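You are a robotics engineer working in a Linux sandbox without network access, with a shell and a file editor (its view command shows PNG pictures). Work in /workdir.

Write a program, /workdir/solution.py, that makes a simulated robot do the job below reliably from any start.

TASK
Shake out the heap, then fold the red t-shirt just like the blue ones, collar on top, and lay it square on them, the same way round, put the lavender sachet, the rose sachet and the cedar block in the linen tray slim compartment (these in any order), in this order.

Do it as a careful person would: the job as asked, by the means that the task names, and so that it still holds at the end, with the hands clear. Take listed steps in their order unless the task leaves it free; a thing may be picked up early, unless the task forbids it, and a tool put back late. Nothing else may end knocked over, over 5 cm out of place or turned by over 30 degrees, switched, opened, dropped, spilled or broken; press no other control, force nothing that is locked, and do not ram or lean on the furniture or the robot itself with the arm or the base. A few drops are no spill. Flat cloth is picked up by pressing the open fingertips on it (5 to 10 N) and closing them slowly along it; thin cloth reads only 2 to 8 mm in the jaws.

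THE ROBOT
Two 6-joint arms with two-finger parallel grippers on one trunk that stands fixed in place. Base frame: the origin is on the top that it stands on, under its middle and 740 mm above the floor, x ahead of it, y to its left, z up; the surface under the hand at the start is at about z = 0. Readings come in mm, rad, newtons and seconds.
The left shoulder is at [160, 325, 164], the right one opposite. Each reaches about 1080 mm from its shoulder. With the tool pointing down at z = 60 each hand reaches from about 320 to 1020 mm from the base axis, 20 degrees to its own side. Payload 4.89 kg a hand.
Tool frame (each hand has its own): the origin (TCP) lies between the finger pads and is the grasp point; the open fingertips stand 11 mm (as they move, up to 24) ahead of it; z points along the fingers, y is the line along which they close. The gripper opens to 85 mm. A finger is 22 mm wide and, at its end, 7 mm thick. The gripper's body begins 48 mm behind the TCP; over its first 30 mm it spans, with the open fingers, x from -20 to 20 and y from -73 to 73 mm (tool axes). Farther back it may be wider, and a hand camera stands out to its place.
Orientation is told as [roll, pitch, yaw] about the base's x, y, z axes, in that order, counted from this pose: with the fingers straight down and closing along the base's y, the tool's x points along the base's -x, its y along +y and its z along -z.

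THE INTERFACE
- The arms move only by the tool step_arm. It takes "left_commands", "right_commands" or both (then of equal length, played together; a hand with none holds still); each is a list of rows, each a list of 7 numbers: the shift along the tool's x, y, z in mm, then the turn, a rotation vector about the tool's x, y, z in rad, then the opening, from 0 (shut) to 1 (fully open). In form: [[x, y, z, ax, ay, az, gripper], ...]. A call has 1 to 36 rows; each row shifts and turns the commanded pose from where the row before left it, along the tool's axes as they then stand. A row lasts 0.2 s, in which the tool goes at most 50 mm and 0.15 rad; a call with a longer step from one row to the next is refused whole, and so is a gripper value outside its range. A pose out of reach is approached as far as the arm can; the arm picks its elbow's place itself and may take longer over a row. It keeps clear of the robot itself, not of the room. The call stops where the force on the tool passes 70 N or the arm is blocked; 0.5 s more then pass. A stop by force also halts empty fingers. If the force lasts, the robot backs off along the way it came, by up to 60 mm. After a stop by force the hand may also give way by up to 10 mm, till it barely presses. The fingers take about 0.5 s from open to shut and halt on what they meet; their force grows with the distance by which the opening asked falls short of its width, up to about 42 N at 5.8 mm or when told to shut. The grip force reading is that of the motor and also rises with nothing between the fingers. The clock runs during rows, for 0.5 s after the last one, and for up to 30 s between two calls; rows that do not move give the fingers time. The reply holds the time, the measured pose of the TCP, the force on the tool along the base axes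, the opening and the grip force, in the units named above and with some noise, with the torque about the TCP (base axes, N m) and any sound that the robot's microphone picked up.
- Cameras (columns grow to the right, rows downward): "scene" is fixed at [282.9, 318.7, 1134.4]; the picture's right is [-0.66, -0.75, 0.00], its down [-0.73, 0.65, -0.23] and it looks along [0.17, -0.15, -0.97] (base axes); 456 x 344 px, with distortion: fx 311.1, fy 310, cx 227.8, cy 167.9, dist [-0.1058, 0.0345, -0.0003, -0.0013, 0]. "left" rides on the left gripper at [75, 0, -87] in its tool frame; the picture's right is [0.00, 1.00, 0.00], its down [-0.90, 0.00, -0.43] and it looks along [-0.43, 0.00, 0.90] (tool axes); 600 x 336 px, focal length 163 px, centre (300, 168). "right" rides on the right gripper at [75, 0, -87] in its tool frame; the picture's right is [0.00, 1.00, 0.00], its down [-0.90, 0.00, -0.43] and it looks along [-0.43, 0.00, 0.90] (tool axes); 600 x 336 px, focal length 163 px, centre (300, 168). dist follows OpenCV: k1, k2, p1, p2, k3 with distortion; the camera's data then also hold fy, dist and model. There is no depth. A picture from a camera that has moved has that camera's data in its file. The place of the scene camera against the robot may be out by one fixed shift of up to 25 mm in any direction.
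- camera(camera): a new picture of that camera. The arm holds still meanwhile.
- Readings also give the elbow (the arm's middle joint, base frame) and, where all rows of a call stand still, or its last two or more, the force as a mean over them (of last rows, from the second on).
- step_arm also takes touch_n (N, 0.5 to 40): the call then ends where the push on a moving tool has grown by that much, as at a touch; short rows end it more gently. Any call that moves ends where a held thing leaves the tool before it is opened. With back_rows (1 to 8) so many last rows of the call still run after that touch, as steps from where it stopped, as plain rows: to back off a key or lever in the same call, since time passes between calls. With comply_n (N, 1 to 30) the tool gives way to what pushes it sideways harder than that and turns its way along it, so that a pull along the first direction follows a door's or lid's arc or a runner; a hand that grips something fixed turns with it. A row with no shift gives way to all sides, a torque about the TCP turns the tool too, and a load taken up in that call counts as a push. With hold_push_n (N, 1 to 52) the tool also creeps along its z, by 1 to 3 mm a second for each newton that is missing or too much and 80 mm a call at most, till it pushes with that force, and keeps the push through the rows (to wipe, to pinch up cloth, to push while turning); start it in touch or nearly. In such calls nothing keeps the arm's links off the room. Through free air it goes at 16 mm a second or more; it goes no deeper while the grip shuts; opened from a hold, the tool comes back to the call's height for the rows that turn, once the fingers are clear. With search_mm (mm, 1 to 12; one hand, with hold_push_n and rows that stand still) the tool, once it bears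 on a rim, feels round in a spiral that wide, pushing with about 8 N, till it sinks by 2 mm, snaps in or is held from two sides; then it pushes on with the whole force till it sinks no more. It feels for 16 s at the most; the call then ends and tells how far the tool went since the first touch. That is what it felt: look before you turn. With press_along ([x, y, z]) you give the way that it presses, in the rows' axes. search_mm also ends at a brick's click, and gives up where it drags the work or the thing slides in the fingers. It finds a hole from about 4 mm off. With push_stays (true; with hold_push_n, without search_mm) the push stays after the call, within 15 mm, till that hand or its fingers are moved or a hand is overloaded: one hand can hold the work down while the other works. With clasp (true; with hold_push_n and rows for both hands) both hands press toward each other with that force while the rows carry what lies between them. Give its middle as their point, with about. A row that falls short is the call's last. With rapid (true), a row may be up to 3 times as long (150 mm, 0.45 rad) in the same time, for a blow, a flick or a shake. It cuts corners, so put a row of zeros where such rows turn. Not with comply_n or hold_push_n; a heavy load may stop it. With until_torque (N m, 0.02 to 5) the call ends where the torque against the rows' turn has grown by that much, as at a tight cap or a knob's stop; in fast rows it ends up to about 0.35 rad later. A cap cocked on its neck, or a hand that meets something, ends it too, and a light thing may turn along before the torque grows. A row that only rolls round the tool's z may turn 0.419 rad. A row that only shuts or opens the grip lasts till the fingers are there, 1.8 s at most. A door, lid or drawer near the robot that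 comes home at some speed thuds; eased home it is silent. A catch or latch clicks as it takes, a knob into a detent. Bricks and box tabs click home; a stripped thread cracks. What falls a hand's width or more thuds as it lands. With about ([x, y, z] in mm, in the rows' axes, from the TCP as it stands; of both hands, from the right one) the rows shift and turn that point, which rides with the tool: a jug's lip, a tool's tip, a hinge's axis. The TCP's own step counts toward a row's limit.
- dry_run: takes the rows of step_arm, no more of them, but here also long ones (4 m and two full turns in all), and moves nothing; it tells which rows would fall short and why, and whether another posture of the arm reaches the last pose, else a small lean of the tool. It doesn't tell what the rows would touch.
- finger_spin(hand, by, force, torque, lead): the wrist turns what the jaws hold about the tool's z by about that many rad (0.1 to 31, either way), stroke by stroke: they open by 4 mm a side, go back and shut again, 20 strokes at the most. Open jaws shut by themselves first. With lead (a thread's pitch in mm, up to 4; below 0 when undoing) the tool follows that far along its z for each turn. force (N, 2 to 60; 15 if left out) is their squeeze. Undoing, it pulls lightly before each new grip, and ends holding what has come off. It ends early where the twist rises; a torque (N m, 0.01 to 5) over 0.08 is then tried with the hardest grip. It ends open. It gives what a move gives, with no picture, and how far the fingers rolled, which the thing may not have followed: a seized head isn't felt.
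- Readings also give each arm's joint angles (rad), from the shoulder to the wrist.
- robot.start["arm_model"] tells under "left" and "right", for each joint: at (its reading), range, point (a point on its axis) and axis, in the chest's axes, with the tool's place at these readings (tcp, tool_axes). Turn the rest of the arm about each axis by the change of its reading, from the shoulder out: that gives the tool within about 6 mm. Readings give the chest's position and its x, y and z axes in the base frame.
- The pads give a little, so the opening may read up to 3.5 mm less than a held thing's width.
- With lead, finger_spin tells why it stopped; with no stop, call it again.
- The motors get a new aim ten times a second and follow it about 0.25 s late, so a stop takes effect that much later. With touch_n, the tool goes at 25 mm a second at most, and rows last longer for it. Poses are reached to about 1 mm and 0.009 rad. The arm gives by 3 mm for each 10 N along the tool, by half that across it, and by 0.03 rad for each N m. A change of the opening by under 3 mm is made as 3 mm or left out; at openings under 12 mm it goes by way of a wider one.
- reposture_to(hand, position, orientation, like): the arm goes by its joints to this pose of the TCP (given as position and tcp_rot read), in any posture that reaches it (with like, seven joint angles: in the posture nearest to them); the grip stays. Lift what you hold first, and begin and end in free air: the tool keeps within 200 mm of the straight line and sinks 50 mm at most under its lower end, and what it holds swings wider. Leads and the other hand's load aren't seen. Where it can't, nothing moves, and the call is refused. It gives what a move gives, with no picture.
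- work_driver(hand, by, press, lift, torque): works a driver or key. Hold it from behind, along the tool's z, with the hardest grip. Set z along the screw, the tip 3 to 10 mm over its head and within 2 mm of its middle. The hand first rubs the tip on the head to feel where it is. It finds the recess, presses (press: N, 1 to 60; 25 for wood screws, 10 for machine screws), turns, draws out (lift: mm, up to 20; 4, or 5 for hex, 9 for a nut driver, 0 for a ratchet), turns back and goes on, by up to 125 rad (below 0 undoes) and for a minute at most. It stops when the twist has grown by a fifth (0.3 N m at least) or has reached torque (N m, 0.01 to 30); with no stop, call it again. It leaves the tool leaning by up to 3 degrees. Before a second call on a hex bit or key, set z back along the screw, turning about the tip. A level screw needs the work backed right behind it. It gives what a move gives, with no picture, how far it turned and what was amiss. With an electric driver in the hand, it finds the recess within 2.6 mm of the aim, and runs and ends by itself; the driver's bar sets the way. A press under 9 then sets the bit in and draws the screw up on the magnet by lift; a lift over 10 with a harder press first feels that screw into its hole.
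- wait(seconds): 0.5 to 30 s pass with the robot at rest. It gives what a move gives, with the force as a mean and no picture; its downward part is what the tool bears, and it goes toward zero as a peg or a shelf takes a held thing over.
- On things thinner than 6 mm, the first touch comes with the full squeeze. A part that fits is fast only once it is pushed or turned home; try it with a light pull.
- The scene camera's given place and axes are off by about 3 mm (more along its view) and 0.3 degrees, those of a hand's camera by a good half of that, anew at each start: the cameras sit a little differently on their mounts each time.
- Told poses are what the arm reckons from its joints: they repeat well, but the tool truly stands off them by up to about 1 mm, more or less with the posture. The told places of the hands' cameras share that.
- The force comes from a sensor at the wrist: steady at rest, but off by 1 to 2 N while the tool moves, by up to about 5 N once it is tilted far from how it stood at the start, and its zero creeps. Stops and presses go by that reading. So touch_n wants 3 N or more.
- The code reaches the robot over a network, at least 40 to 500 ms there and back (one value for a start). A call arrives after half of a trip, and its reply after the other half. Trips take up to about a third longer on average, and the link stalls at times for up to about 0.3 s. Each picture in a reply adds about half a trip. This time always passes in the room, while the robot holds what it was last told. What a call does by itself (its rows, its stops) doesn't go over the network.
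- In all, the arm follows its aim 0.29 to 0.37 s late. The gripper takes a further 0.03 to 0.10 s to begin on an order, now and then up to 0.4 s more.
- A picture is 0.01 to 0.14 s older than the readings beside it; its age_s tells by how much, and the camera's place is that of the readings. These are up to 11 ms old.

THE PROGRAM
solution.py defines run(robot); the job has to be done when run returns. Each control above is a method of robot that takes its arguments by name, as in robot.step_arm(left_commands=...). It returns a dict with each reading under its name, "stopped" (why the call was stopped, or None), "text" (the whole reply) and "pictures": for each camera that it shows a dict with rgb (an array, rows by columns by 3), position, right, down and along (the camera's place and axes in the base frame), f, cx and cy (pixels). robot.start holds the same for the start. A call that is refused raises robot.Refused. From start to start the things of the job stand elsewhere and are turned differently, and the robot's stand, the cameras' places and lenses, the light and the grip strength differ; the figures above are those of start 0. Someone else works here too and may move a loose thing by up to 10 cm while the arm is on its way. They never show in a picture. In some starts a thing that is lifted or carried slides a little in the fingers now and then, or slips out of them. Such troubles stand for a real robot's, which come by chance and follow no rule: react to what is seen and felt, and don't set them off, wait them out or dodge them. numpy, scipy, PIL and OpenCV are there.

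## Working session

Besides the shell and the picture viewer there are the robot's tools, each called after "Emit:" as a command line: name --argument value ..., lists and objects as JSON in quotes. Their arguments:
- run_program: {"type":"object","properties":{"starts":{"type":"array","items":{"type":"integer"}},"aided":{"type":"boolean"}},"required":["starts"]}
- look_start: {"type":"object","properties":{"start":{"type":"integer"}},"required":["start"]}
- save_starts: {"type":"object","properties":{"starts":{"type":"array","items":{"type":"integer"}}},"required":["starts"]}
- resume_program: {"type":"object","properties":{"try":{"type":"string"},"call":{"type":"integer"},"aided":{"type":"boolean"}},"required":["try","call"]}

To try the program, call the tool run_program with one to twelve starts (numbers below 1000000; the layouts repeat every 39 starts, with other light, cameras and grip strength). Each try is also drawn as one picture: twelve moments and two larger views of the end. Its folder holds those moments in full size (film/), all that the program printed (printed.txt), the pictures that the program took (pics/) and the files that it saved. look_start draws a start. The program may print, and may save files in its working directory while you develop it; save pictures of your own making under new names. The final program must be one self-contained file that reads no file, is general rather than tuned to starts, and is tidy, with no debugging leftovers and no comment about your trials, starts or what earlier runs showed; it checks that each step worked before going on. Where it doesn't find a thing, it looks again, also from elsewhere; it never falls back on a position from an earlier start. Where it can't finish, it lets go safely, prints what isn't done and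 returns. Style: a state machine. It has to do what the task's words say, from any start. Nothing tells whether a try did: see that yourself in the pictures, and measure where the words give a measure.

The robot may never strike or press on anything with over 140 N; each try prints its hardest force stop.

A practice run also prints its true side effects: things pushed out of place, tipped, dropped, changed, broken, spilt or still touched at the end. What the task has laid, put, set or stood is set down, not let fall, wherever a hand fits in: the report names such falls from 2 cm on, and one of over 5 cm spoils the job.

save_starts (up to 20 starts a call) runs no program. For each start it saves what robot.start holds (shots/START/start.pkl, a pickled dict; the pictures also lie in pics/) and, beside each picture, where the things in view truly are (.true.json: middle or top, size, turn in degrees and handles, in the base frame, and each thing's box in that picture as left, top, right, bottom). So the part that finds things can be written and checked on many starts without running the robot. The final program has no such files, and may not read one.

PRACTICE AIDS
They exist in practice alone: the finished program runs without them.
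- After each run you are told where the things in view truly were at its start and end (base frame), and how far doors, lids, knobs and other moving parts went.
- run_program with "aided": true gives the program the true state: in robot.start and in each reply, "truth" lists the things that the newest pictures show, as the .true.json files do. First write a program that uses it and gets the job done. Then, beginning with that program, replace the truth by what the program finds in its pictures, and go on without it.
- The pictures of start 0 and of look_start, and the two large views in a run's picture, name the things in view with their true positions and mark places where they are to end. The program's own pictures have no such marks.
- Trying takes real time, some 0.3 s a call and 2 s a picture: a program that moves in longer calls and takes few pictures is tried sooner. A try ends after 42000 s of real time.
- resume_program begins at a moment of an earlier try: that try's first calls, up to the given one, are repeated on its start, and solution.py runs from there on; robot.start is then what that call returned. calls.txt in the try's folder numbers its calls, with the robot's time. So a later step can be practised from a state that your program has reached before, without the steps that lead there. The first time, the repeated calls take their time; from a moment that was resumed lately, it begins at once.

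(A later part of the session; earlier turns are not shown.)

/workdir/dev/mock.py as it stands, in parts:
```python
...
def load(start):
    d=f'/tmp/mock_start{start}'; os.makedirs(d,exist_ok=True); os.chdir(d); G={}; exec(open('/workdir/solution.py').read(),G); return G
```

View /workdir/dev/v.png

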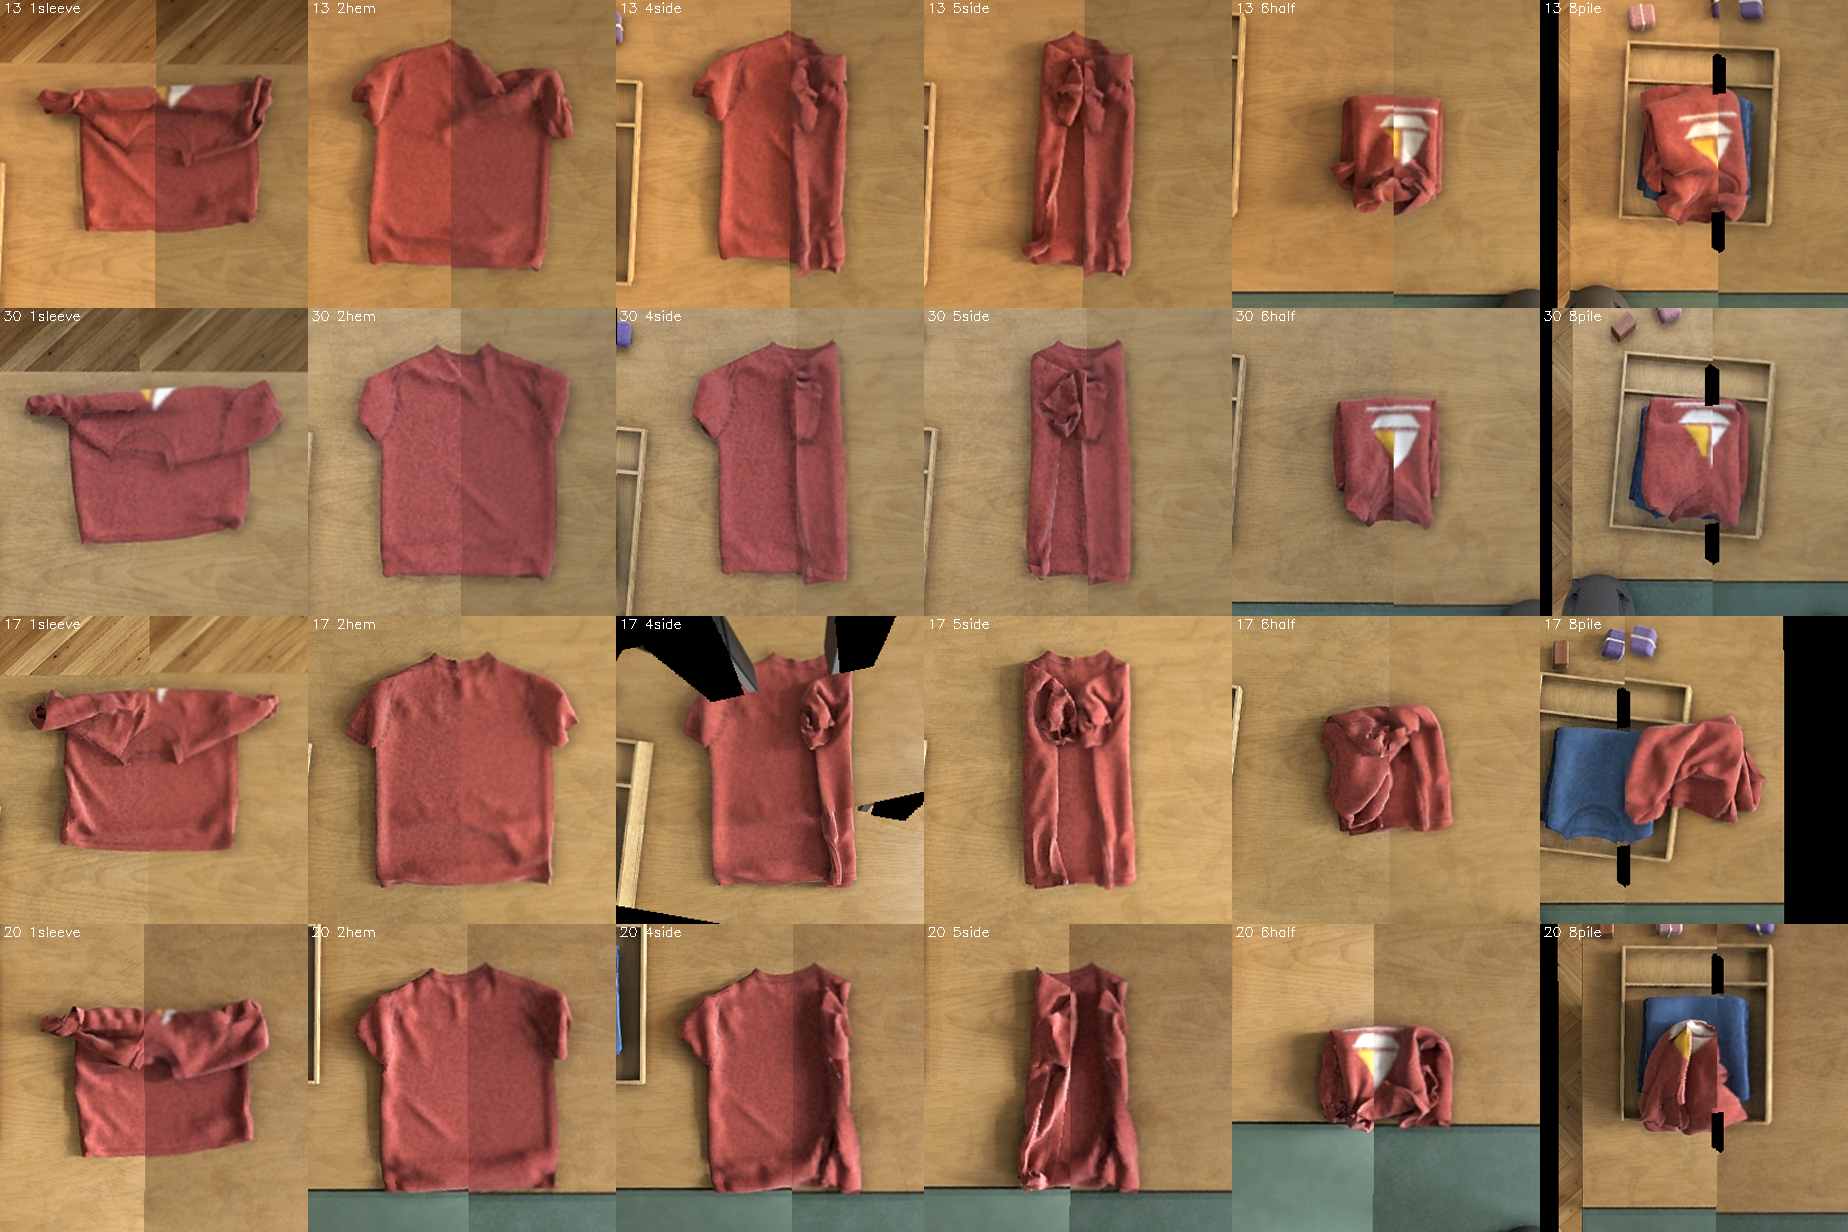

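```bash
cd /workdir; for s in 13 30; do echo == $s; cut -c1-150 runs/008_start$s/log.txt | grep -v '^seen\|^look' | uniq | head -90; done
```

```text
== 13
{'U': 2, 'w': 45, 'ins': 18, 'slide': 0, 'sh': 140, 'up': 'top', 'C': 'collar2', 'rg': 1}
yc -174.24231164182453
      oc [[367,-55,1],[294,-47,1],[261,65,1],[326,-129,1]] n [211,-3,5] 0.21 111.0
ends [264.  80.] [ 336. -154.]
above t=8.5 R113 l[274,55,30] F[0,0,0] w44.8 g0.0 r[329,-131,30] F[0,0,1] w44.8 g0.1 
      oc [[367,-55,1],[294,-46,1],[262,63,1],[326,-129,1]] n [211,-2,5] 0.21 90.0
pinched t=16.6 R1220 l[274,55,27] F[0,0,7] w4.0 g23.2 r[329,-130,29] F[0,2,6] w6.8 g11.3 
      oc [[367,-54,1],[293,-35,1],[266,52,1],[326,-132,1]] n [210,-3,5] 0.21 84.0
regrip t=18.1 R1371 l[274,56,36] F[0,0,-1] w4.0 g24.0 r[328,-131,38] F[0,0,-1] w6.4 g11.1 
      oc [[367,-54,1],[293,-35,1],[266,53,10],[325,-133,11]] n [210,-3,5] 0.21 85.0
lifted t=21.4 R1661 l[360,-78,500] F[0,0,0] w4.0 g24.5 r[360,-270,500] F[0,0,0] w6.4 g10.8 
      oc [[375,-310,221],[339,-130,224],[350,-78,473],[357,-271,472]] n [276,-155,333] 0.2 493.0
stretched t=26.7 R2123 l[361,24,499] F[0,-2,0] w4.0 g23.6 r[360,-372,500] F[0,3,0] w6.8 g11.1 stopped in row 4 (right hand): the force on the tool cha
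      oc [[384,-346,216],[366,-54,212],[351,25,473],[357,-373,472]] n [351,-188,383] 0.18 504.0
shaken t=28.7 R2346 l[319,17,500] F[0,-1,-1] w4.0 g24.2 r[320,-365,501] F[0,2,0] w6.4 g11.3 
      oc [[348,-347,211],[312,-55,203],[310,17,474],[317,-366,473]] n [318,-192,372] 0.16 499.0
laid t=32.8 R2678 l[761,18,33] F[0,-1,0] w4.0 g23.6 r[758,-364,32] F[-2,1,5] w6.4 g11.1 
      oc [[536,-340,2],[512,-50,2],[751,18,6],[754,-364,4]] n [653,-182,6] 0.58 46.0
      oc [[538,-341,2],[512,-50,2],[747,23,3],[752,-368,16]] n [650,-177,6] 0.59 45.0
frame [ 525. -196.] 0.089 292
above t=41.0 R2781 l[531,-66,31] F[0,0,0] w44.8 g0.2 r[554,-322,30] F[0,0,1] w44.8 g0.0 
      oc [[538,-341,3],[512,-50,2],[747,23,3],[752,-368,16]] n [650,-177,6] 0.59 45.0
pinched t=45.3 R2959 l[531,-67,26] F[1,0,7] w3.6 g23.6 r[555,-322,26] F[0,0,7] w4.8 g23.5 
      oc [[547,-343,1],[527,-48,5],[733,22,3],[732,-379,14]] n [638,-177,6] 0.56 44.0
regrip t=46.8 R3060 l[531,-66,34] F[0,0,-1] w4.4 g7.1 r[554,-321,36] F[0,0,0] w4.8 g23.7 
      oc [[546,-343,10],[526,-48,12],[733,22,3],[731,-380,14]] n [637,-177,6] 0.55 44.0
lifted t=50.1 R3233 l[360,-46,501] F[0,0,0] w4.4 g7.5 r[357,-302,499] F[0,1,0] w4.8 g23.7 
      oc [[347,-322,473],[358,-27,479],[339,4,157],[347,-363,185]] n [328,-196,96] 0.15 495.0
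laid t=57.2 R3486 l[338,-46,31] F[0,0,0] w4.0 g6.5 r[343,-302,33] F[0,0,0] w4.4 g24.2 
      oc [[331,-325,6],[335,-28,8],[625,-10,1],[608,-366,9]] n [698,-217,2] 0.81 34.0
      oc [[316,-322,2],[322,-30,4],[625,-10,1],[608,-366,9]] n [698,-217,2] 0.83 34.0
frame [ 319. -176.] -0.021 292
L 406.8319313900928
side [ 34.48587117 169.32727096] [323.0824865  195.40395829] 94
above t=66.4 R3566 l[354,-328,28] F[0,-1,0] w44.8 g0.0 r[639,-360,31] F[0,0,0] w45.6 g0.2 
      oc [[315,-322,2],[322,-30,4],[625,-10,1],[608,-366,8]] n [699,-217,2] 0.83 32.0
pinched t=74.5 R3871 l[354,-328,26] F[1,1,6] w4.4 g6.5 r[640,-359,26] F[1,1,7] w4.0 g23.8 
      oc [[310,-346,2],[318,-46,3],[622,-10,2],[612,-367,11]] n [706,-217,2] 0.85 30.0
regrip t=76.0 R3943 l[353,-328,35] F[1,0,0] w3.6 g23.6 r[639,-360,35] F[0,0,0] w4.0 g23.9 
      oc [[315,-352,5],[318,-47,3],[622,-10,2],[611,-367,18]] n [706,-217,2] 0.85 38.0
folded t=78.9 R4047 l[353,-219,38] F[0,0,1] w3.6 g23.4 r[642,-199,38] F[0,1,0] w4.0 g24.0 
      oc [[304,-233,22],[318,-47,3],[622,-10,2],[614,-207,23]] n [707,-216,2] 0.62 42.0
      oc [[298,-204,24],[318,-47,3],[622,-10,2],[611,-200,25]] n [707,-216,2] 0.62 37.0
side [ 38.2385037 134.8140083] [323.47966294 174.68230496] 95.97169183749519
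above t=88.2 R4140 l[360,-59,31] F[0,0,0] w45.2 g0.1 r[646,-26,30] F[0,0,0] w44.8 g0.0 
      oc [[298,-204,24],[318,-47,3],[621,-10,2],[611,-200,25]] n [707,-216,2] 0.62 37.0
pinched t=92.8 R4282 l[361,-60,26] F[1,-2,7] w3.2 g23.7 r[647,-27,26] F[1,-1,6] w4.0 g23.3 
      oc [[298,-185,18],[331,-38,2],[627,-12,3],[614,-187,25]] n [713,-204,2] 0.6 37.0
regrip t=94.2 R4340 l[360,-59,35] F[0,0,0] w4.0 g3.2 r[646,-27,35] F[0,1,0] w4.0 g23.9 
      oc [[298,-185,18],[327,-33,13],[625,-12,12],[614,-186,25]] n [713,-204,2] 0.6 40.0
folded t=97.1 R4455 l[359,-97,38] F[1,0,1] w4.0 g3.8 r[644,-140,38] F[0,1,0] w4.0 g24.2 
      oc [[298,-185,18],[350,-68,23],[623,-126,15],[614,-187,25]] n [713,-204,2] 0.48 43.0
      oc [[298,-185,18],[347,-54,30],[625,-125,21],[614,-187,25]] n [713,-204,2] 0.48 44.0
strip -82.8249824972761 98.79421434379513 410.46130226430165
above t=105.6 R4563 l[694,-103,35] F[0,0,0] w44.8 g0.1 r[672,-247,35] F[0,0,1] w45.6 g0.2 
      oc [[298,-185,18],[347,-54,30],[625,-125,21],[614,-187,25]] n [712,-204,2] 0.48 44.0
pinched t=110.3 R4739 l[695,-104,28] F[0,0,7] w4.8 g23.7 r[672,-247,30] F[-1,0,7] w4.8 g23.4 
      oc [[309,-184,19],[363,-55,27],[640,-124,21],[626,-187,25]] n [706,-202,8] 0.47 44.0
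regrip t=111.8 R4790 l[694,-104,35] F[0,0,-1] w4.8 g23.7 r[672,-247,40] F[0,0,-1] w4.4 g23.9 
      oc [[309,-184,19],[363,-55,27],[639,-124,21],[625,-186,26]] n [704,-202,12] 0.47 44.0
halved t=115.5 R4904 l[322,-97,48] F[0,0,1] w4.8 g24.2 r[338,-239,50] F[1,1,1] w4.4 g23.9 
      oc [[313,-178,16],[357,-57,23],[331,-118,7],[344,-179,15]] n [359,-182,35] 0.22 56.0
      oc [[311,-177,14],[359,-55,21],[331,-117,10],[345,-178,16]] n [353,-181,44] 0.24 65.0
packet [-42.99092519 -84.35890528] [172.84022805 118.8584722 ]
above t=122.1 R5024 l[327,-94,40] F[0,0,1] w60.0 g0.2 r[316,-224,40] F[0,1,1] w60.0 g0.0 
      oc [[311,-177,12],[359,-56,15],[332,-117,10],[345,-179,16]] n [344,-175,40] 0.23 71.0
pinched t=127.0 R5238 l[327,-95,30] F[1,-1,10] w6.8 g18.3 r[316,-224,34] F[2,1,9] w6.8 g20.6 
      oc [[299,-174,9],[328,-64,12],[325,-121,4],[331,-178,13]] n [340,-179,33] 0.21 59.0
regrip t=128.5 R5331 l[327,-94,38] F[0,-1,0] w6.4 g16.7 r[315,-224,43] F[0,1,0] w6.4 g20.8 
      oc [[298,-174,11],[328,-62,17],[326,-120,10],[330,-177,16]] n [339,-180,39] 0.21 64.0
lifted t=131.1 R5457 l[477,-97,315] F[0,0,-1] w6.4 g16.7 r[466,-227,315] F[0,0,0] w6.4 g20.5 
      oc [[405,-136,122],[466,-80,282],[475,-124,282],[440,-230,221]] n [491,-184,312] 0.15 340.0
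placed t=137.8 R5768 l[364,297,85] F[1,0,0] w6.4 g17.0 r[351,167,85] F[1,0,1] w6.4 g19.8 
      oc [[475,236,55],[365,309,51],[369,270,55],[401,180,60]] n [376,210,86] 0.25 113.0
      oc [[475,236,55],[368,311,49],[370,272,56],[403,180,60]] n [290,213,51] 0.29 100.0
onpile [-129.57373449  -93.53925213] [123.46993388 103.81696758]
[{'name': 'red t-shirt', 'centre': [425.0, 238.0, 65.0], 'corners': [[281.0, 261.0, 42.0], [313.0, 149.0, 67.0], [531.0, 168.0, 56.0], [536.0, 330.0, 
== 30
{'U': 2, 'w': 34, 'ins': 13, 'slide': 0, 'sh': 140, 'up': 'ext', 'C': 'fold2', 'rg': 1}
yc -162.19334444650536
      oc [[310,-77,1],[238,-87,1],[179,14,1],[288,-159,1]] n [147,-63,5] 0.21 111.0
ends [176.  30.] [ 302. -178.]
above t=8.6 R88 l[188,12,32] F[0,0,0] w34.4 g0.1 r[292,-161,32] F[0,0,1] w33.6 g0.1 
      oc [[310,-77,1],[238,-87,1],[180,13,1],[288,-159,1]] n [147,-63,5] 0.21 107.0
pinched t=11.7 R391 l[189,11,27] F[0,0,8] w2.1 g28.0 r[292,-160,29] F[-1,2,8] w2.1 g31.7 
      oc [[310,-77,1],[238,-87,1],[181,5,0],[294,-169,1]] n [146,-64,5] 0.21 106.0
regrip t=13.1 R518 l[188,12,36] F[0,0,0] w2.1 g32.0 r[292,-161,39] F[0,0,0] w3.2 g7.5 
      oc [[310,-77,1],[238,-87,1],[181,6,7],[294,-171,1]] n [146,-64,5] 0.22 106.0
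lifted t=16.4 R821 l[363,-61,499] F[0,0,0] w2.1 g31.5 r[362,-263,500] F[0,0,-1] w2.9 g7.1 
      oc [[391,-235,216],[358,-116,252],[356,-62,468],[404,-286,412]] n [312,-144,301] 0.18 483.0
stretched t=21.9 R1221 l[360,49,500] F[0,-2,0] w2.1 g31.7 r[360,-373,500] F[0,3,0] w3.2 g7.4 stopped in row 3 (left hand): the force on the tool chang
      oc [[378,-348,215],[376,-57,199],[354,44,471],[386,-410,410]] n [367,-169,375] 0.16 488.0
shaken t=23.9 R1328 l[320,41,500] F[0,-1,0] w2.1 g31.6 r[321,-366,500] F[0,2,0] w2.9 g6.6 
      oc [[321,-355,211],[298,-59,190],[314,37,469],[361,-375,402]] n [322,-171,361] 0.15 484.0
laid t=27.8 R1655 l[762,40,34] F[0,-1,0] w2.1 g32.6 r[759,-363,31] F[0,1,0] w2.9 g7.3 
      oc [[536,-331,3],[502,-59,2],[756,35,6],[726,-403,2]] n [658,-164,6] 0.62 35.0
      oc [[537,-334,4],[503,-58,2],[749,32,10],[726,-404,1]] n [657,-165,6] 0.63 33.0
frame [ 520. -196.] 0.123 278
above t=35.4 R1817 l[517,-75,33] F[0,1,0] w34.0 g0.1 r[547,-314,32] F[0,0,0] w34.4 g0.0 
      oc [[538,-332,6],[503,-58,2],[749,32,10],[726,-404,1]] n [657,-165,6] 0.63 33.0
pinched t=38.8 R2130 l[518,-76,26] F[1,1,7] w2.9 g31.9 r[548,-314,27] F[1,2,8] w2.9 g31.7 
      oc [[544,-332,1],[509,-56,3],[740,33,10],[720,-405,1]] n [646,-164,6] 0.6 32.0
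regrip t=40.2 R2262 l[517,-75,35] F[0,0,0] w3.6 g5.2 r[547,-314,36] F[0,0,0] w3.2 g11.4 
      oc [[542,-332,8],[512,-56,13],[739,34,10],[720,-405,1]] n [644,-164,6] 0.6 32.0
lifted t=43.4 R2470 l[359,-39,500] F[0,0,-1] w3.6 g4.8 r[360,-282,501] F[0,1,-1] w3.2 g11.4 
      oc [[347,-300,472],[357,-19,479],[321,16,159],[325,-333,137]] n [306,-166,86] 0.15 492.0
shaken t=45.2 R2561 l[320,-42,499] F[0,0,0] w3.6 g4.8 r[321,-282,500] F[0,1,0] w3.2 g11.2 
      oc [[307,-301,470],[318,-23,478],[289,-6,156],[298,-315,136]] n [384,-171,86] 0.18 492.0
laid t=51.5 R2774 l[340,-43,34] F[0,1,0] w3.2 g3.5 r[337,-282,32] F[1,1,1] w3.2 g10.1 
      oc [[336,-304,9],[334,-24,12],[624,-7,9],[652,-314,1]] n [725,-169,2] 0.86 26.0
      oc [[332,-306,11],[326,-22,3],[624,-7,9],[652,-314,1]] n [725,-169,2] 0.88 26.0
frame [ 329. -164.] 0.021 284
L 411.9784915497753
side [ 39.44190296 168.87076802] [344.86670665 199.3287602 ] 94
above t=59.2 R2873 l[374,-318,30] F[0,0,0] w34.0 g0.2 r[679,-344,32] F[0,1,0] w34.4 g0.0 
      oc [[333,-306,11],[326,-22,3],[624,-7,9],[652,-314,1]] n [725,-169,2] 0.88 26.0
pinched t=67.2 R3324 l[374,-318,26] F[1,1,7] w3.2 g31.8 r[679,-343,27] F[1,2,7] w6.1 g4.5 
      oc [[335,-317,11],[325,-32,2],[623,-8,9],[654,-322,1]] n [730,-175,2] 0.88 25.0
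regrip t=68.6 R3367 l[373,-318,35] F[0,0,0] w3.6 g8.9 r[679,-344,36] F[0,1,0] w3.2 g22.6 
      oc [[334,-316,17],[325,-32,2],[624,-8,9],[650,-320,1]] n [731,-177,2] 0.88 29.0
folded t=71.4 R3444 l[370,-203,38] F[0,0,0] w3.6 g9.2 r[674,-163,38] F[0,1,1] w3.2 g22.4 
      oc [[327,-205,21],[325,-32,2],[624,-8,9],[667,-190,20]] n [731,-176,2] 0.65 35.0
      oc [[323,-202,23],[325,-32,2],[624,-8,9],[663,-202,19]] n [731,-176,2] 0.65 35.0
side [ 37.94927828 139.229495  ] [284.9504992 184.0223166] 97.0275654524607
above t=80.2 R3508 l[365,-38,32] F[0,0,0] w34.0 g0.1 r[608,13,32] F[0,0,1] w33.6 g0.1 
      oc [[323,-202,23],[325,-32,2],[624,-8,1],[663,-202,19]] n [731,-176,2] 0.65 35.0
pinched t=84.8 R3674 l[364,-39,26] F[0,0,7] w3.2 g31.5 r[609,12,28] F[0,-1,7] w3.6 g28.7 
      oc [[318,-187,22],[331,-20,2],[623,3,0],[661,-191,19]] n [730,-167,2] 0.64 35.0
regrip t=86.1 R3751 l[364,-39,36] F[0,0,0] w4.0 g10.5 r[608,12,36] F[0,0,0] w3.6 g31.8 
      oc [[318,-186,22],[331,-17,13],[622,2,2],[661,-191,19]] n [730,-167,2] 0.65 35.0
folded t=88.9 R3876 l[365,-88,38] F[0,0,1] w4.0 g10.7 r[613,-128,38] F[0,0,1] w3.6 g31.3 
      oc [[317,-186,22],[335,-65,28],[624,-107,15],[661,-191,19]] n [730,-167,2] 0.52 34.0
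      oc [[318,-186,22],[332,-66,39],[624,-103,15],[661,-192,19]] n [730,-167,2] 0.52 40.0
strip -81.76344502798545 108.72925872446217 410.09158865926463
above t=96.5 R3963 l[707,-72,36] F[0,0,0] w34.0 g0.0 r[724,-212,37] F[1,0,0] w34.4 g0.0 
      oc [[318,-186,22],[332,-66,39],[624,-103,15],[661,-192,19]] n [730,-167,2] 0.52 40.0
pinched t=102.1 R4166 l[707,-74,28] F[-1,1,8] w2.5 g28.0 r[724,-211,28] F[-1,0,7] w2.1 g22.3 
      oc [[328,-185,22],[339,-75,41],[637,-103,15],[673,-192,19]] n [742,-169,2] 0.51 41.0
regrip t=103.5 R4206 l[706,-73,36] F[0,0,0] w4.0 g4.1 r[723,-212,37] F[0,0,0] w2.1 g31.7 
      oc [[328,-185,22],[340,-74,41],[637,-102,15],[673,-191,20]] n [741,-168,4] 0.51 41.0
halved t=107.8 R4376 l[322,-83,50] F[0,0,1] w4.0 g3.4 r[311,-219,48] F[0,1,0] w2.1 g31.8 
      oc [[339,-183,16],[341,-83,10],[362,-91,23],[419,-240,15]] n [328,-176,39] 0.25 60.0
      oc [[340,-183,15],[344,-83,14],[366,-91,25],[420,-239,15]] n [281,-170,6] 0.28 40.0
packet [-58.21236231 -81.31284135] [179.50923917 110.51759206]
above t=113.7 R4480 l[489,-81,42] F[0,0,1] w47.7 g0.1 r[491,-211,42] F[0,0,0] w48.1 g0.1 
      oc [[340,-183,16],[344,-83,14],[367,-91,24],[420,-239,14]] n [282,-170,5] 0.28 38.0
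pinched t=122.3 R4921 l[489,-82,32] F[0,0,9] w4.4 g31.8 r[490,-211,32] F[-1,1,9] w8.4 g15.9 
      oc [[355,-186,15],[356,-82,16],[382,-90,22],[435,-239,13]] n [303,-173,2] 0.25 33.0
regrip t=123.7 R5003 l[488,-81,40] F[0,0,0] w4.0 g31.9 r[491,-211,40] F[0,1,0] w8.0 g13.5 
      oc [[355,-186,15],[355,-83,15],[380,-91,23],[435,-240,13]] n [301,-174,3] 0.25 36.0
lifted t=125.9 R5084 l[341,-84,310] F[0,0,0] w4.0 g32.2 r[343,-214,309] F[1,1,0] w7.6 g13.4 
      oc [[350,-178,120],[341,-79,114],[337,-89,159],[338,-238,200]] n [308,-178,88] 0.11 303.0
placed t=132.3 R5366 l[477,309,85] F[-1,0,2] w4.0 g31.8 r[468,180,86] F[-1,1,1] w8.0 g13.3 
      oc [[319,231,60],[346,315,72],[366,299,71],[377,169,57]] n [281,228,54] 0.26 89.0
      oc [[317,232,58],[341,315,72],[362,298,71],[376,170,57]] n [277,227,52] 0.27 85.0
onpile [-110.32520793 -104.91154786] [122.96526688  89.46662801]
[{'name': 'red t-shirt', 'centre': [388.0, 242.0, 62.0], 'corners': [[265.0, 164.0, 63.0], [477.0, 152.0, 62.0], [490.0, 324.0, 59.0], [296.0, 329.0, 
```

```bash
cd /workdir; for s in 17 20 ; do echo == $s; cut -c1-130 runs/008_start$s/log.txt | grep -v '^seen\|^look\|^      oc' | uniq | head -90; done; for s in 3 2 26; do echo == $s; cut -c1-250 runs/008_start$s/log.txt | grep -v '^seen\|^look' | uniq | head -12; done; python3 - <<'E'
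import pickle,cv2,numpy as np
ims=[]
for n in('6half','8pile'):
    ims.append(np.hstack([cv2.resize(pickle.load(open(f'/workdir/runs/008_start30/{n}_{h}.pkl','rb'))['pic']['rgb'][20:300,150:450,::-1],None,fx=2.5,fy=2.5,interpolation=cv2.INTER_CUBIC) for h in('left','right')]))
cv2.imwrite('/workdir/dev/v.png',np.vstack(ims))
E
```

```text
== 17
{'U': 2, 'w': 34, 'ins': 13, 'slide': 1, 'sh': 140, 'up': 'ext', 'C': 'side2', 'rg': 0}
yc -177.9674815262984
ends [284.  26.] [ 438. -168.]
above t=9.1 R98 l[295,10,32] F[0,0,1] w34.3 g0.0 r[424,-152,32] F[0,0,1] w34.3 g0.2 
pinched t=11.9 R390 l[304,-2,27] F[-2,1,6] w1.6 g38.8 r[415,-140,29] F[1,-2,7] w1.6 g39.0 
lifted t=15.3 R709 l[358,-89,497] F[0,-1,0] w1.6 g38.5 r[360,-265,497] F[0,0,0] w1.6 g38.5 
stretched t=23.3 R1486 l[360,74,500] F[0,-2,0] w1.6 g38.8 r[360,-431,500] F[0,2,-1] w1.6 g39.1 stopped in row 5 (left hand): the f
shaken t=25.4 R1637 l[321,67,500] F[0,-2,0] w1.6 g38.7 r[321,-422,500] F[0,2,0] w1.6 g39.5 
laid t=29.6 R1924 l[758,63,31] F[0,-1,1] w1.6 g39.0 r[760,-423,32] F[-1,1,1] w1.6 g38.5 
frame [ 508. -167.] -0.03 300
above t=38.0 R2089 l[526,-35,32] F[0,0,0] w34.3 g0.1 r[516,-299,32] F[0,0,0] w33.5 g0.1 
pinched t=40.8 R2331 l[542,-36,27] F[-2,-1,7] w2.3 g38.8 r[531,-300,27] F[-2,1,6] w2.1 g38.6 
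lifted t=44.4 R2591 l[359,-47,497] F[0,0,0] w2.3 g39.4 r[359,-308,497] F[0,0,0] w2.1 g38.8 
laid t=51.0 R2842 l[340,-46,32] F[0,0,0] w2.1 g39.0 r[341,-311,33] F[0,0,0] w2.1 g38.9 
frame [ 322. -184.] 0.023 304
L 417.6327189480918
side [ 38.89758414 156.93701905] [293.67873339 212.81694377] 94
above t=59.6 R2927 l[365,-327,32] F[0,0,1] w34.3 g0.0 r[621,-377,33] F[0,-1,0] w34.3 g0.1 
pinched t=62.4 R3098 l[365,-313,26] F[0,-2,7] w3.1 g38.8 r[622,-363,27] F[0,-2,7] w2.3 g38.7 
folded t=65.5 R3272 l[361,-246,35] F[0,0,1] w3.1 g39.4 r[615,-184,36] F[0,-1,0] w2.3 g38.7 
side [ 38.1740917  159.16340259] [275.26256234 203.71738212] 89.37673613356522
above t=71.9 R3382 l[354,-38,31] F[0,0,0] w34.3 g0.1 r[593,14,32] F[0,0,0] w33.5 g0.0 stops so far: 1
pinched t=74.7 R3468 l[355,-53,26] F[-1,2,6] w2.3 g38.8 r[594,1,26] F[0,2,8] w2.9 g39.0 stops so far: 1
folded t=77.7 R3559 l[358,-129,36] F[0,0,0] w2.3 g39.1 r[596,-173,34] F[0,0,0] w2.9 g39.2 stops so far: 1
strip -102.19495060925261 98.83071079096278 417.67875937571256
above t=86.1 R3628 l[713,-107,38] F[-1,0,0] w34.1 g0.1 r[716,-247,37] F[0,0,0] w34.1 g0.2 stops so far: 1
pinched t=88.9 R3705 l[699,-108,29] F[2,0,5] w1.6 g38.1 r[702,-247,27] F[2,0,7] w0.0 g31.3 stops so far: 1
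halved t=92.9 R3876 l[329,-117,47] F[0,0,1] w1.6 g38.6 r[332,-255,46] F[0,0,0] w0.0 g31.5 stops so far: 1
packet [  -9.97761839 -106.48986479] [223.84198189 126.36288651]
above t=101.1 R3978 l[391,-74,41] F[0,0,0] w48.1 g0.5 r[396,-270,42] F[0,0,0] w48.1 g0.1 stops so far: 1
pinched t=103.9 R4091 l[392,-96,30] F[1,2,4] w0.0 g31.4 r[396,-248,30] F[0,-3,7] w2.1 g24.8 stops so far: 1
lifted t=105.9 R4153 l[392,-96,228] F[0,0,0] w0.0 g31.4 r[395,-248,228] F[0,0,0] w2.1 g24.9 stops so far: 1
placed t=111.5 R4314 l[348,323,87] F[0,0,0] w0.0 g32.0 r[333,170,85] F[0,0,1] w2.1 g24.6 stops so far: 1
onpile [ -60.25673073 -292.02508911] [151.07752651 -42.45085611]
[{'name': 'red t-shirt', 'centre': [416.0, 64.0, 26.0], 'corners': [[310.0, 177.0, 68.0], [334.0, -48.0, 1.0], [522.0, 5.0, 1.0], 
== 20
{'U': 2, 'w': 34, 'ins': 25, 'slide': 1, 'sh': 140, 'up': 'top', 'C': 'fold1', 'rg': 0}
yc -136.0
ends [378.  20.] [ 538. -162.]
above t=8.8 R102 l[400,-5,31] F[0,0,1] w33.6 g0.1 r[516,-138,32] F[0,-1,2] w33.6 g0.3 
pinched t=11.4 R399 l[411,-15,28] F[-2,2,6] w1.9 g30.4 r[506,-127,29] F[2,-2,7] w4.8 g3.4 
lifted t=14.7 R739 l[359,-65,497] F[0,0,0] w1.9 g30.1 r[360,-207,499] F[0,0,0] w3.6 g29.8 
stretched t=20.6 R1199 l[360,54,499] F[0,-2,0] w1.9 g29.4 r[361,-326,498] F[0,1,0] w3.6 g29.9 stopped in row 4 (right hand): the f
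shaken t=22.5 R1295 l[320,46,500] F[0,-1,0] w1.9 g29.7 r[320,-318,500] F[0,1,0] w3.6 g29.9 
laid t=26.6 R1590 l[760,43,32] F[-1,0,2] w1.9 g29.1 r[761,-316,34] F[-1,0,2] w3.6 g30.0 
frame [ 525. -176.] 0.11 311
above t=34.5 R1751 l[535,-37,31] F[0,0,0] w34.0 g0.0 r[565,-311,32] F[0,-1,1] w34.0 g0.0 
pinched t=37.1 R1988 l[550,-36,27] F[-2,-1,6] w5.2 g3.4 r[579,-310,26] F[-2,-1,7] w1.9 g29.9 
lifted t=40.8 R2275 l[362,2,498] F[0,0,0] w3.6 g28.9 r[360,-275,498] F[1,-1,0] w1.9 g29.1 
shaken t=42.6 R2392 l[321,2,500] F[0,0,-1] w3.6 g29.5 r[321,-274,500] F[0,0,-1] w1.9 g29.5 
laid t=48.9 R2680 l[338,0,32] F[0,0,1] w3.1 g29.2 r[337,-274,32] F[0,-1,0] w1.9 g29.9 
frame [ 332. -146.] 0.007 307
L 403.8643941026618
side [ 39.01220147 151.757366  ] [322.87588468 173.60706522] 94
above t=57.0 R2764 l[372,-274,31] F[0,0,0] w34.4 g0.2 r[656,-292,32] F[0,0,1] w34.0 g0.1 
pinched t=59.6 R2894 l[373,-259,27] F[-1,-1,7] w5.2 g5.6 r[656,-277,27] F[0,-3,6] w6.5 g4.0 
folded t=62.5 R3079 l[372,-226,35] F[0,0,1] w5.2 g5.8 r[655,-205,36] F[-1,0,3] w4.0 g30.2 
side [ 39.05780311 162.24900005] [319.27335526 194.42421305] 79.05933621571195
above t=71.6 R3232 l[371,-9,32] F[0,0,0] w34.0 g0.0 r[651,25,32] F[0,-1,1] w34.4 g0.0 
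pinched t=74.2 R3334 l[371,-24,26] F[0,3,7] w2.4 g29.7 r[651,11,26] F[0,2,5] w3.1 g30.4 
folded t=77.1 R3420 l[371,-105,36] F[0,0,1] w2.4 g30.2 r[651,-137,35] F[0,-1,2] w3.1 g29.8 
strip -110.00580898170115 104.10691135594467 401.8253494236316
above t=85.0 R3481 l[697,-78,38] F[0,0,0] w34.4 g0.0 r[688,-216,36] F[0,-1,1] w34.0 g0.0 
pinched t=87.6 R3562 l[682,-78,28] F[2,0,8] w5.2 g5.0 r[673,-216,30] F[2,-1,6] w4.3 g3.4 
halved t=91.3 R3742 l[337,-81,48] F[0,0,2] w2.4 g29.9 r[349,-218,48] F[0,-1,2] w2.4 g30.3 
packet [ -19.86602795 -132.1877487 ] [169.90844663 110.18495827]
above t=99.7 R3902 l[482,-157,41] F[0,0,0] w48.4 g0.0 r[450,-466,300] F[1,0,0] w85.2 g0.0 
pinched t=102.3 R4012 l[461,-158,28] F[2,0,8] w3.6 g29.6 r[450,-466,300] F[0,-1,0] w85.2 g0.0 
lifted t=104.8 R4107 l[313,-158,306] F[0,0,-1] w3.6 g30.5 r[450,-466,300] F[0,0,0] w85.2 g0.0 
placed t=111.8 R4375 l[714,260,86] F[-1,0,0] w3.6 g30.0 r[450,-466,300] F[1,-1,0] w85.2 g0.1 
onpile [-145.89050146  -93.06576633] [ 55.86930408 102.93928673]
[{'name': 'red t-shirt', 'centre': [601.0, 270.0, 66.0], 'corners': [[510.0, 346.0, 34.0], [545.0, 164.0, 54.0], [717.0, 245.0, 59
== 3
{'U': 3, 'w': 26, 'ins': 10, 'slide': 0, 'sh': 125, 'up': 'top', 'C': 'fold1', 'rg': 0}
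yc -120
      oc [[353,308,1],[290,271,1],[197,341,1],[364,223,1]] n [196,258,5] 0.21 111.0
ends [190. 352.] [388. 212.]
above t=8.4 R33 l[220,349,161] F[0,1,0] w35.6 g0.1 r[360,213,154] F[0,0,0] w35.3 g0.0 left hand out of reach, approached as far as the arm can: row 16 (row 16: the arm would meet the robot's body; short by 7.0 mm and 0.087 rad)
      oc [[353,308,1],[290,271,1],[197,341,1],[364,223,1]] n [196,258,5] 0.21 111.0
pinched t=10.9 R45 l[220,349,155] F[0,0,2] w0.0 g26.9 r[360,213,145] F[0,0,0] w0.0 g25.9 
      oc [[353,308,1],[290,271,1],[197,341,1],[364,223,1]] n [196,258,5] 0.21 111.0
lifted t=14.8 R63 l[358,-24,499] F[0,1,0] w0.0 g26.6 r[360,-218,500] F[0,1,0] w0.0 g26.2 
      oc [[353,308,1],[290,271,1],[197,341,1],[364,223,1]] n [196,258,5] 0.21 111.0
stretched t=23.1 R101 l[360,160,499] F[0,1,0] w0.0 g26.4 r[360,-400,500] F[0,0,0] w0.0 g25.9 
      oc [[353,308,1],[290,271,1],[197,341,1],[364,223,1]] n [196,258,5] 0.21 111.0
== 2
{'U': 3, 'w': 45, 'ins': 31, 'slide': 1, 'sh': 140, 'up': 'ext', 'C': 'left1', 'rg': 1}
yc -120
      oc [[466,58,1],[397,34,1],[320,122,1],[461,-27,1]] n [303,40,5] 0.21 111.0
ends [316. 136.] [478. -46.]
above t=10.2 R200 l[342,107,32] F[0,0,2] w44.4 g0.1 r[451,-16,32] F[-1,-1,7] w44.4 g1.1 
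      oc [[466,60,1],[392,41,1],[321,121,1],[461,-27,1]] n [302,41,5] 0.2 68.0
pinched t=13.1 R553 l[356,92,30] F[-1,2,8] w2.3 g30.2 r[438,-1,32] F[2,-2,6] w4.1 g10.5 
      oc [[465,64,1],[391,42,2],[335,112,14],[458,-22,1]] n [301,42,5] 0.19 66.0
regrip t=14.7 R789 l[356,92,40] F[0,0,0] w2.9 g5.1 r[437,-2,41] F[0,0,-1] w3.5 g30.3 
      oc [[465,64,1],[392,41,1],[334,113,15],[458,-22,1]] n [300,43,5] 0.2 71.0
lifted t=18.1 R1157 l[362,-58,500] F[0,2,0] w2.9 g4.5 r[360,-181,501] F[0,-3,-1] w3.5 g29.6 
      oc [[407,-54,295],[361,-23,359],[354,-30,481],[359,-207,415]] n [273,-99,336] 0.19 495.0
== 26
{'U': 2, 'w': 45, 'ins': 31, 'slide': 0, 'sh': 140, 'up': 'ext', 'C': 'collar1', 'rg': 1}
yc -120
      oc [[332,-114,1],[263,-91,1],[255,25,1],[276,-178,1]] n [192,-30,5] 0.21 111.0
ends [256.  36.] [ 284. -202.]
above t=8.6 R148 l[260,-4,31] F[0,-1,3] w45.1 g0.7 r[280,-163,33] F[0,0,6] w45.6 g0.9 
      oc [[332,-113,1],[262,-85,1],[254,23,1],[276,-178,1]] n [191,-27,4] 0.2 70.0
pinched t=16.4 R1251 l[260,-4,30] F[1,-2,7] w4.0 g6.3 r[280,-163,31] F[-1,0,7] w4.4 g11.2 
      oc [[334,-110,2],[262,-78,1],[260,27,5],[274,-188,1]] n [188,-26,4] 0.22 66.0
regrip t=18.0 R1417 l[260,-4,40] F[0,-1,0] w2.7 g31.3 r[280,-164,42] F[0,0,0] w3.6 g30.6 
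      oc [[334,-110,2],[262,-78,1],[263,27,7],[274,-188,1]] n [188,-26,4] 0.22 68.0
lifted t=21.3 R1723 l[360,-39,500] F[0,-1,0] w2.7 g30.4 r[358,-201,500] F[0,0,-1] w3.6 g30.6 
      oc [[395,-53,308],[368,-36,359],[372,-8,469],[371,-217,413]] n [324,-125,311] 0.19 495.0
```

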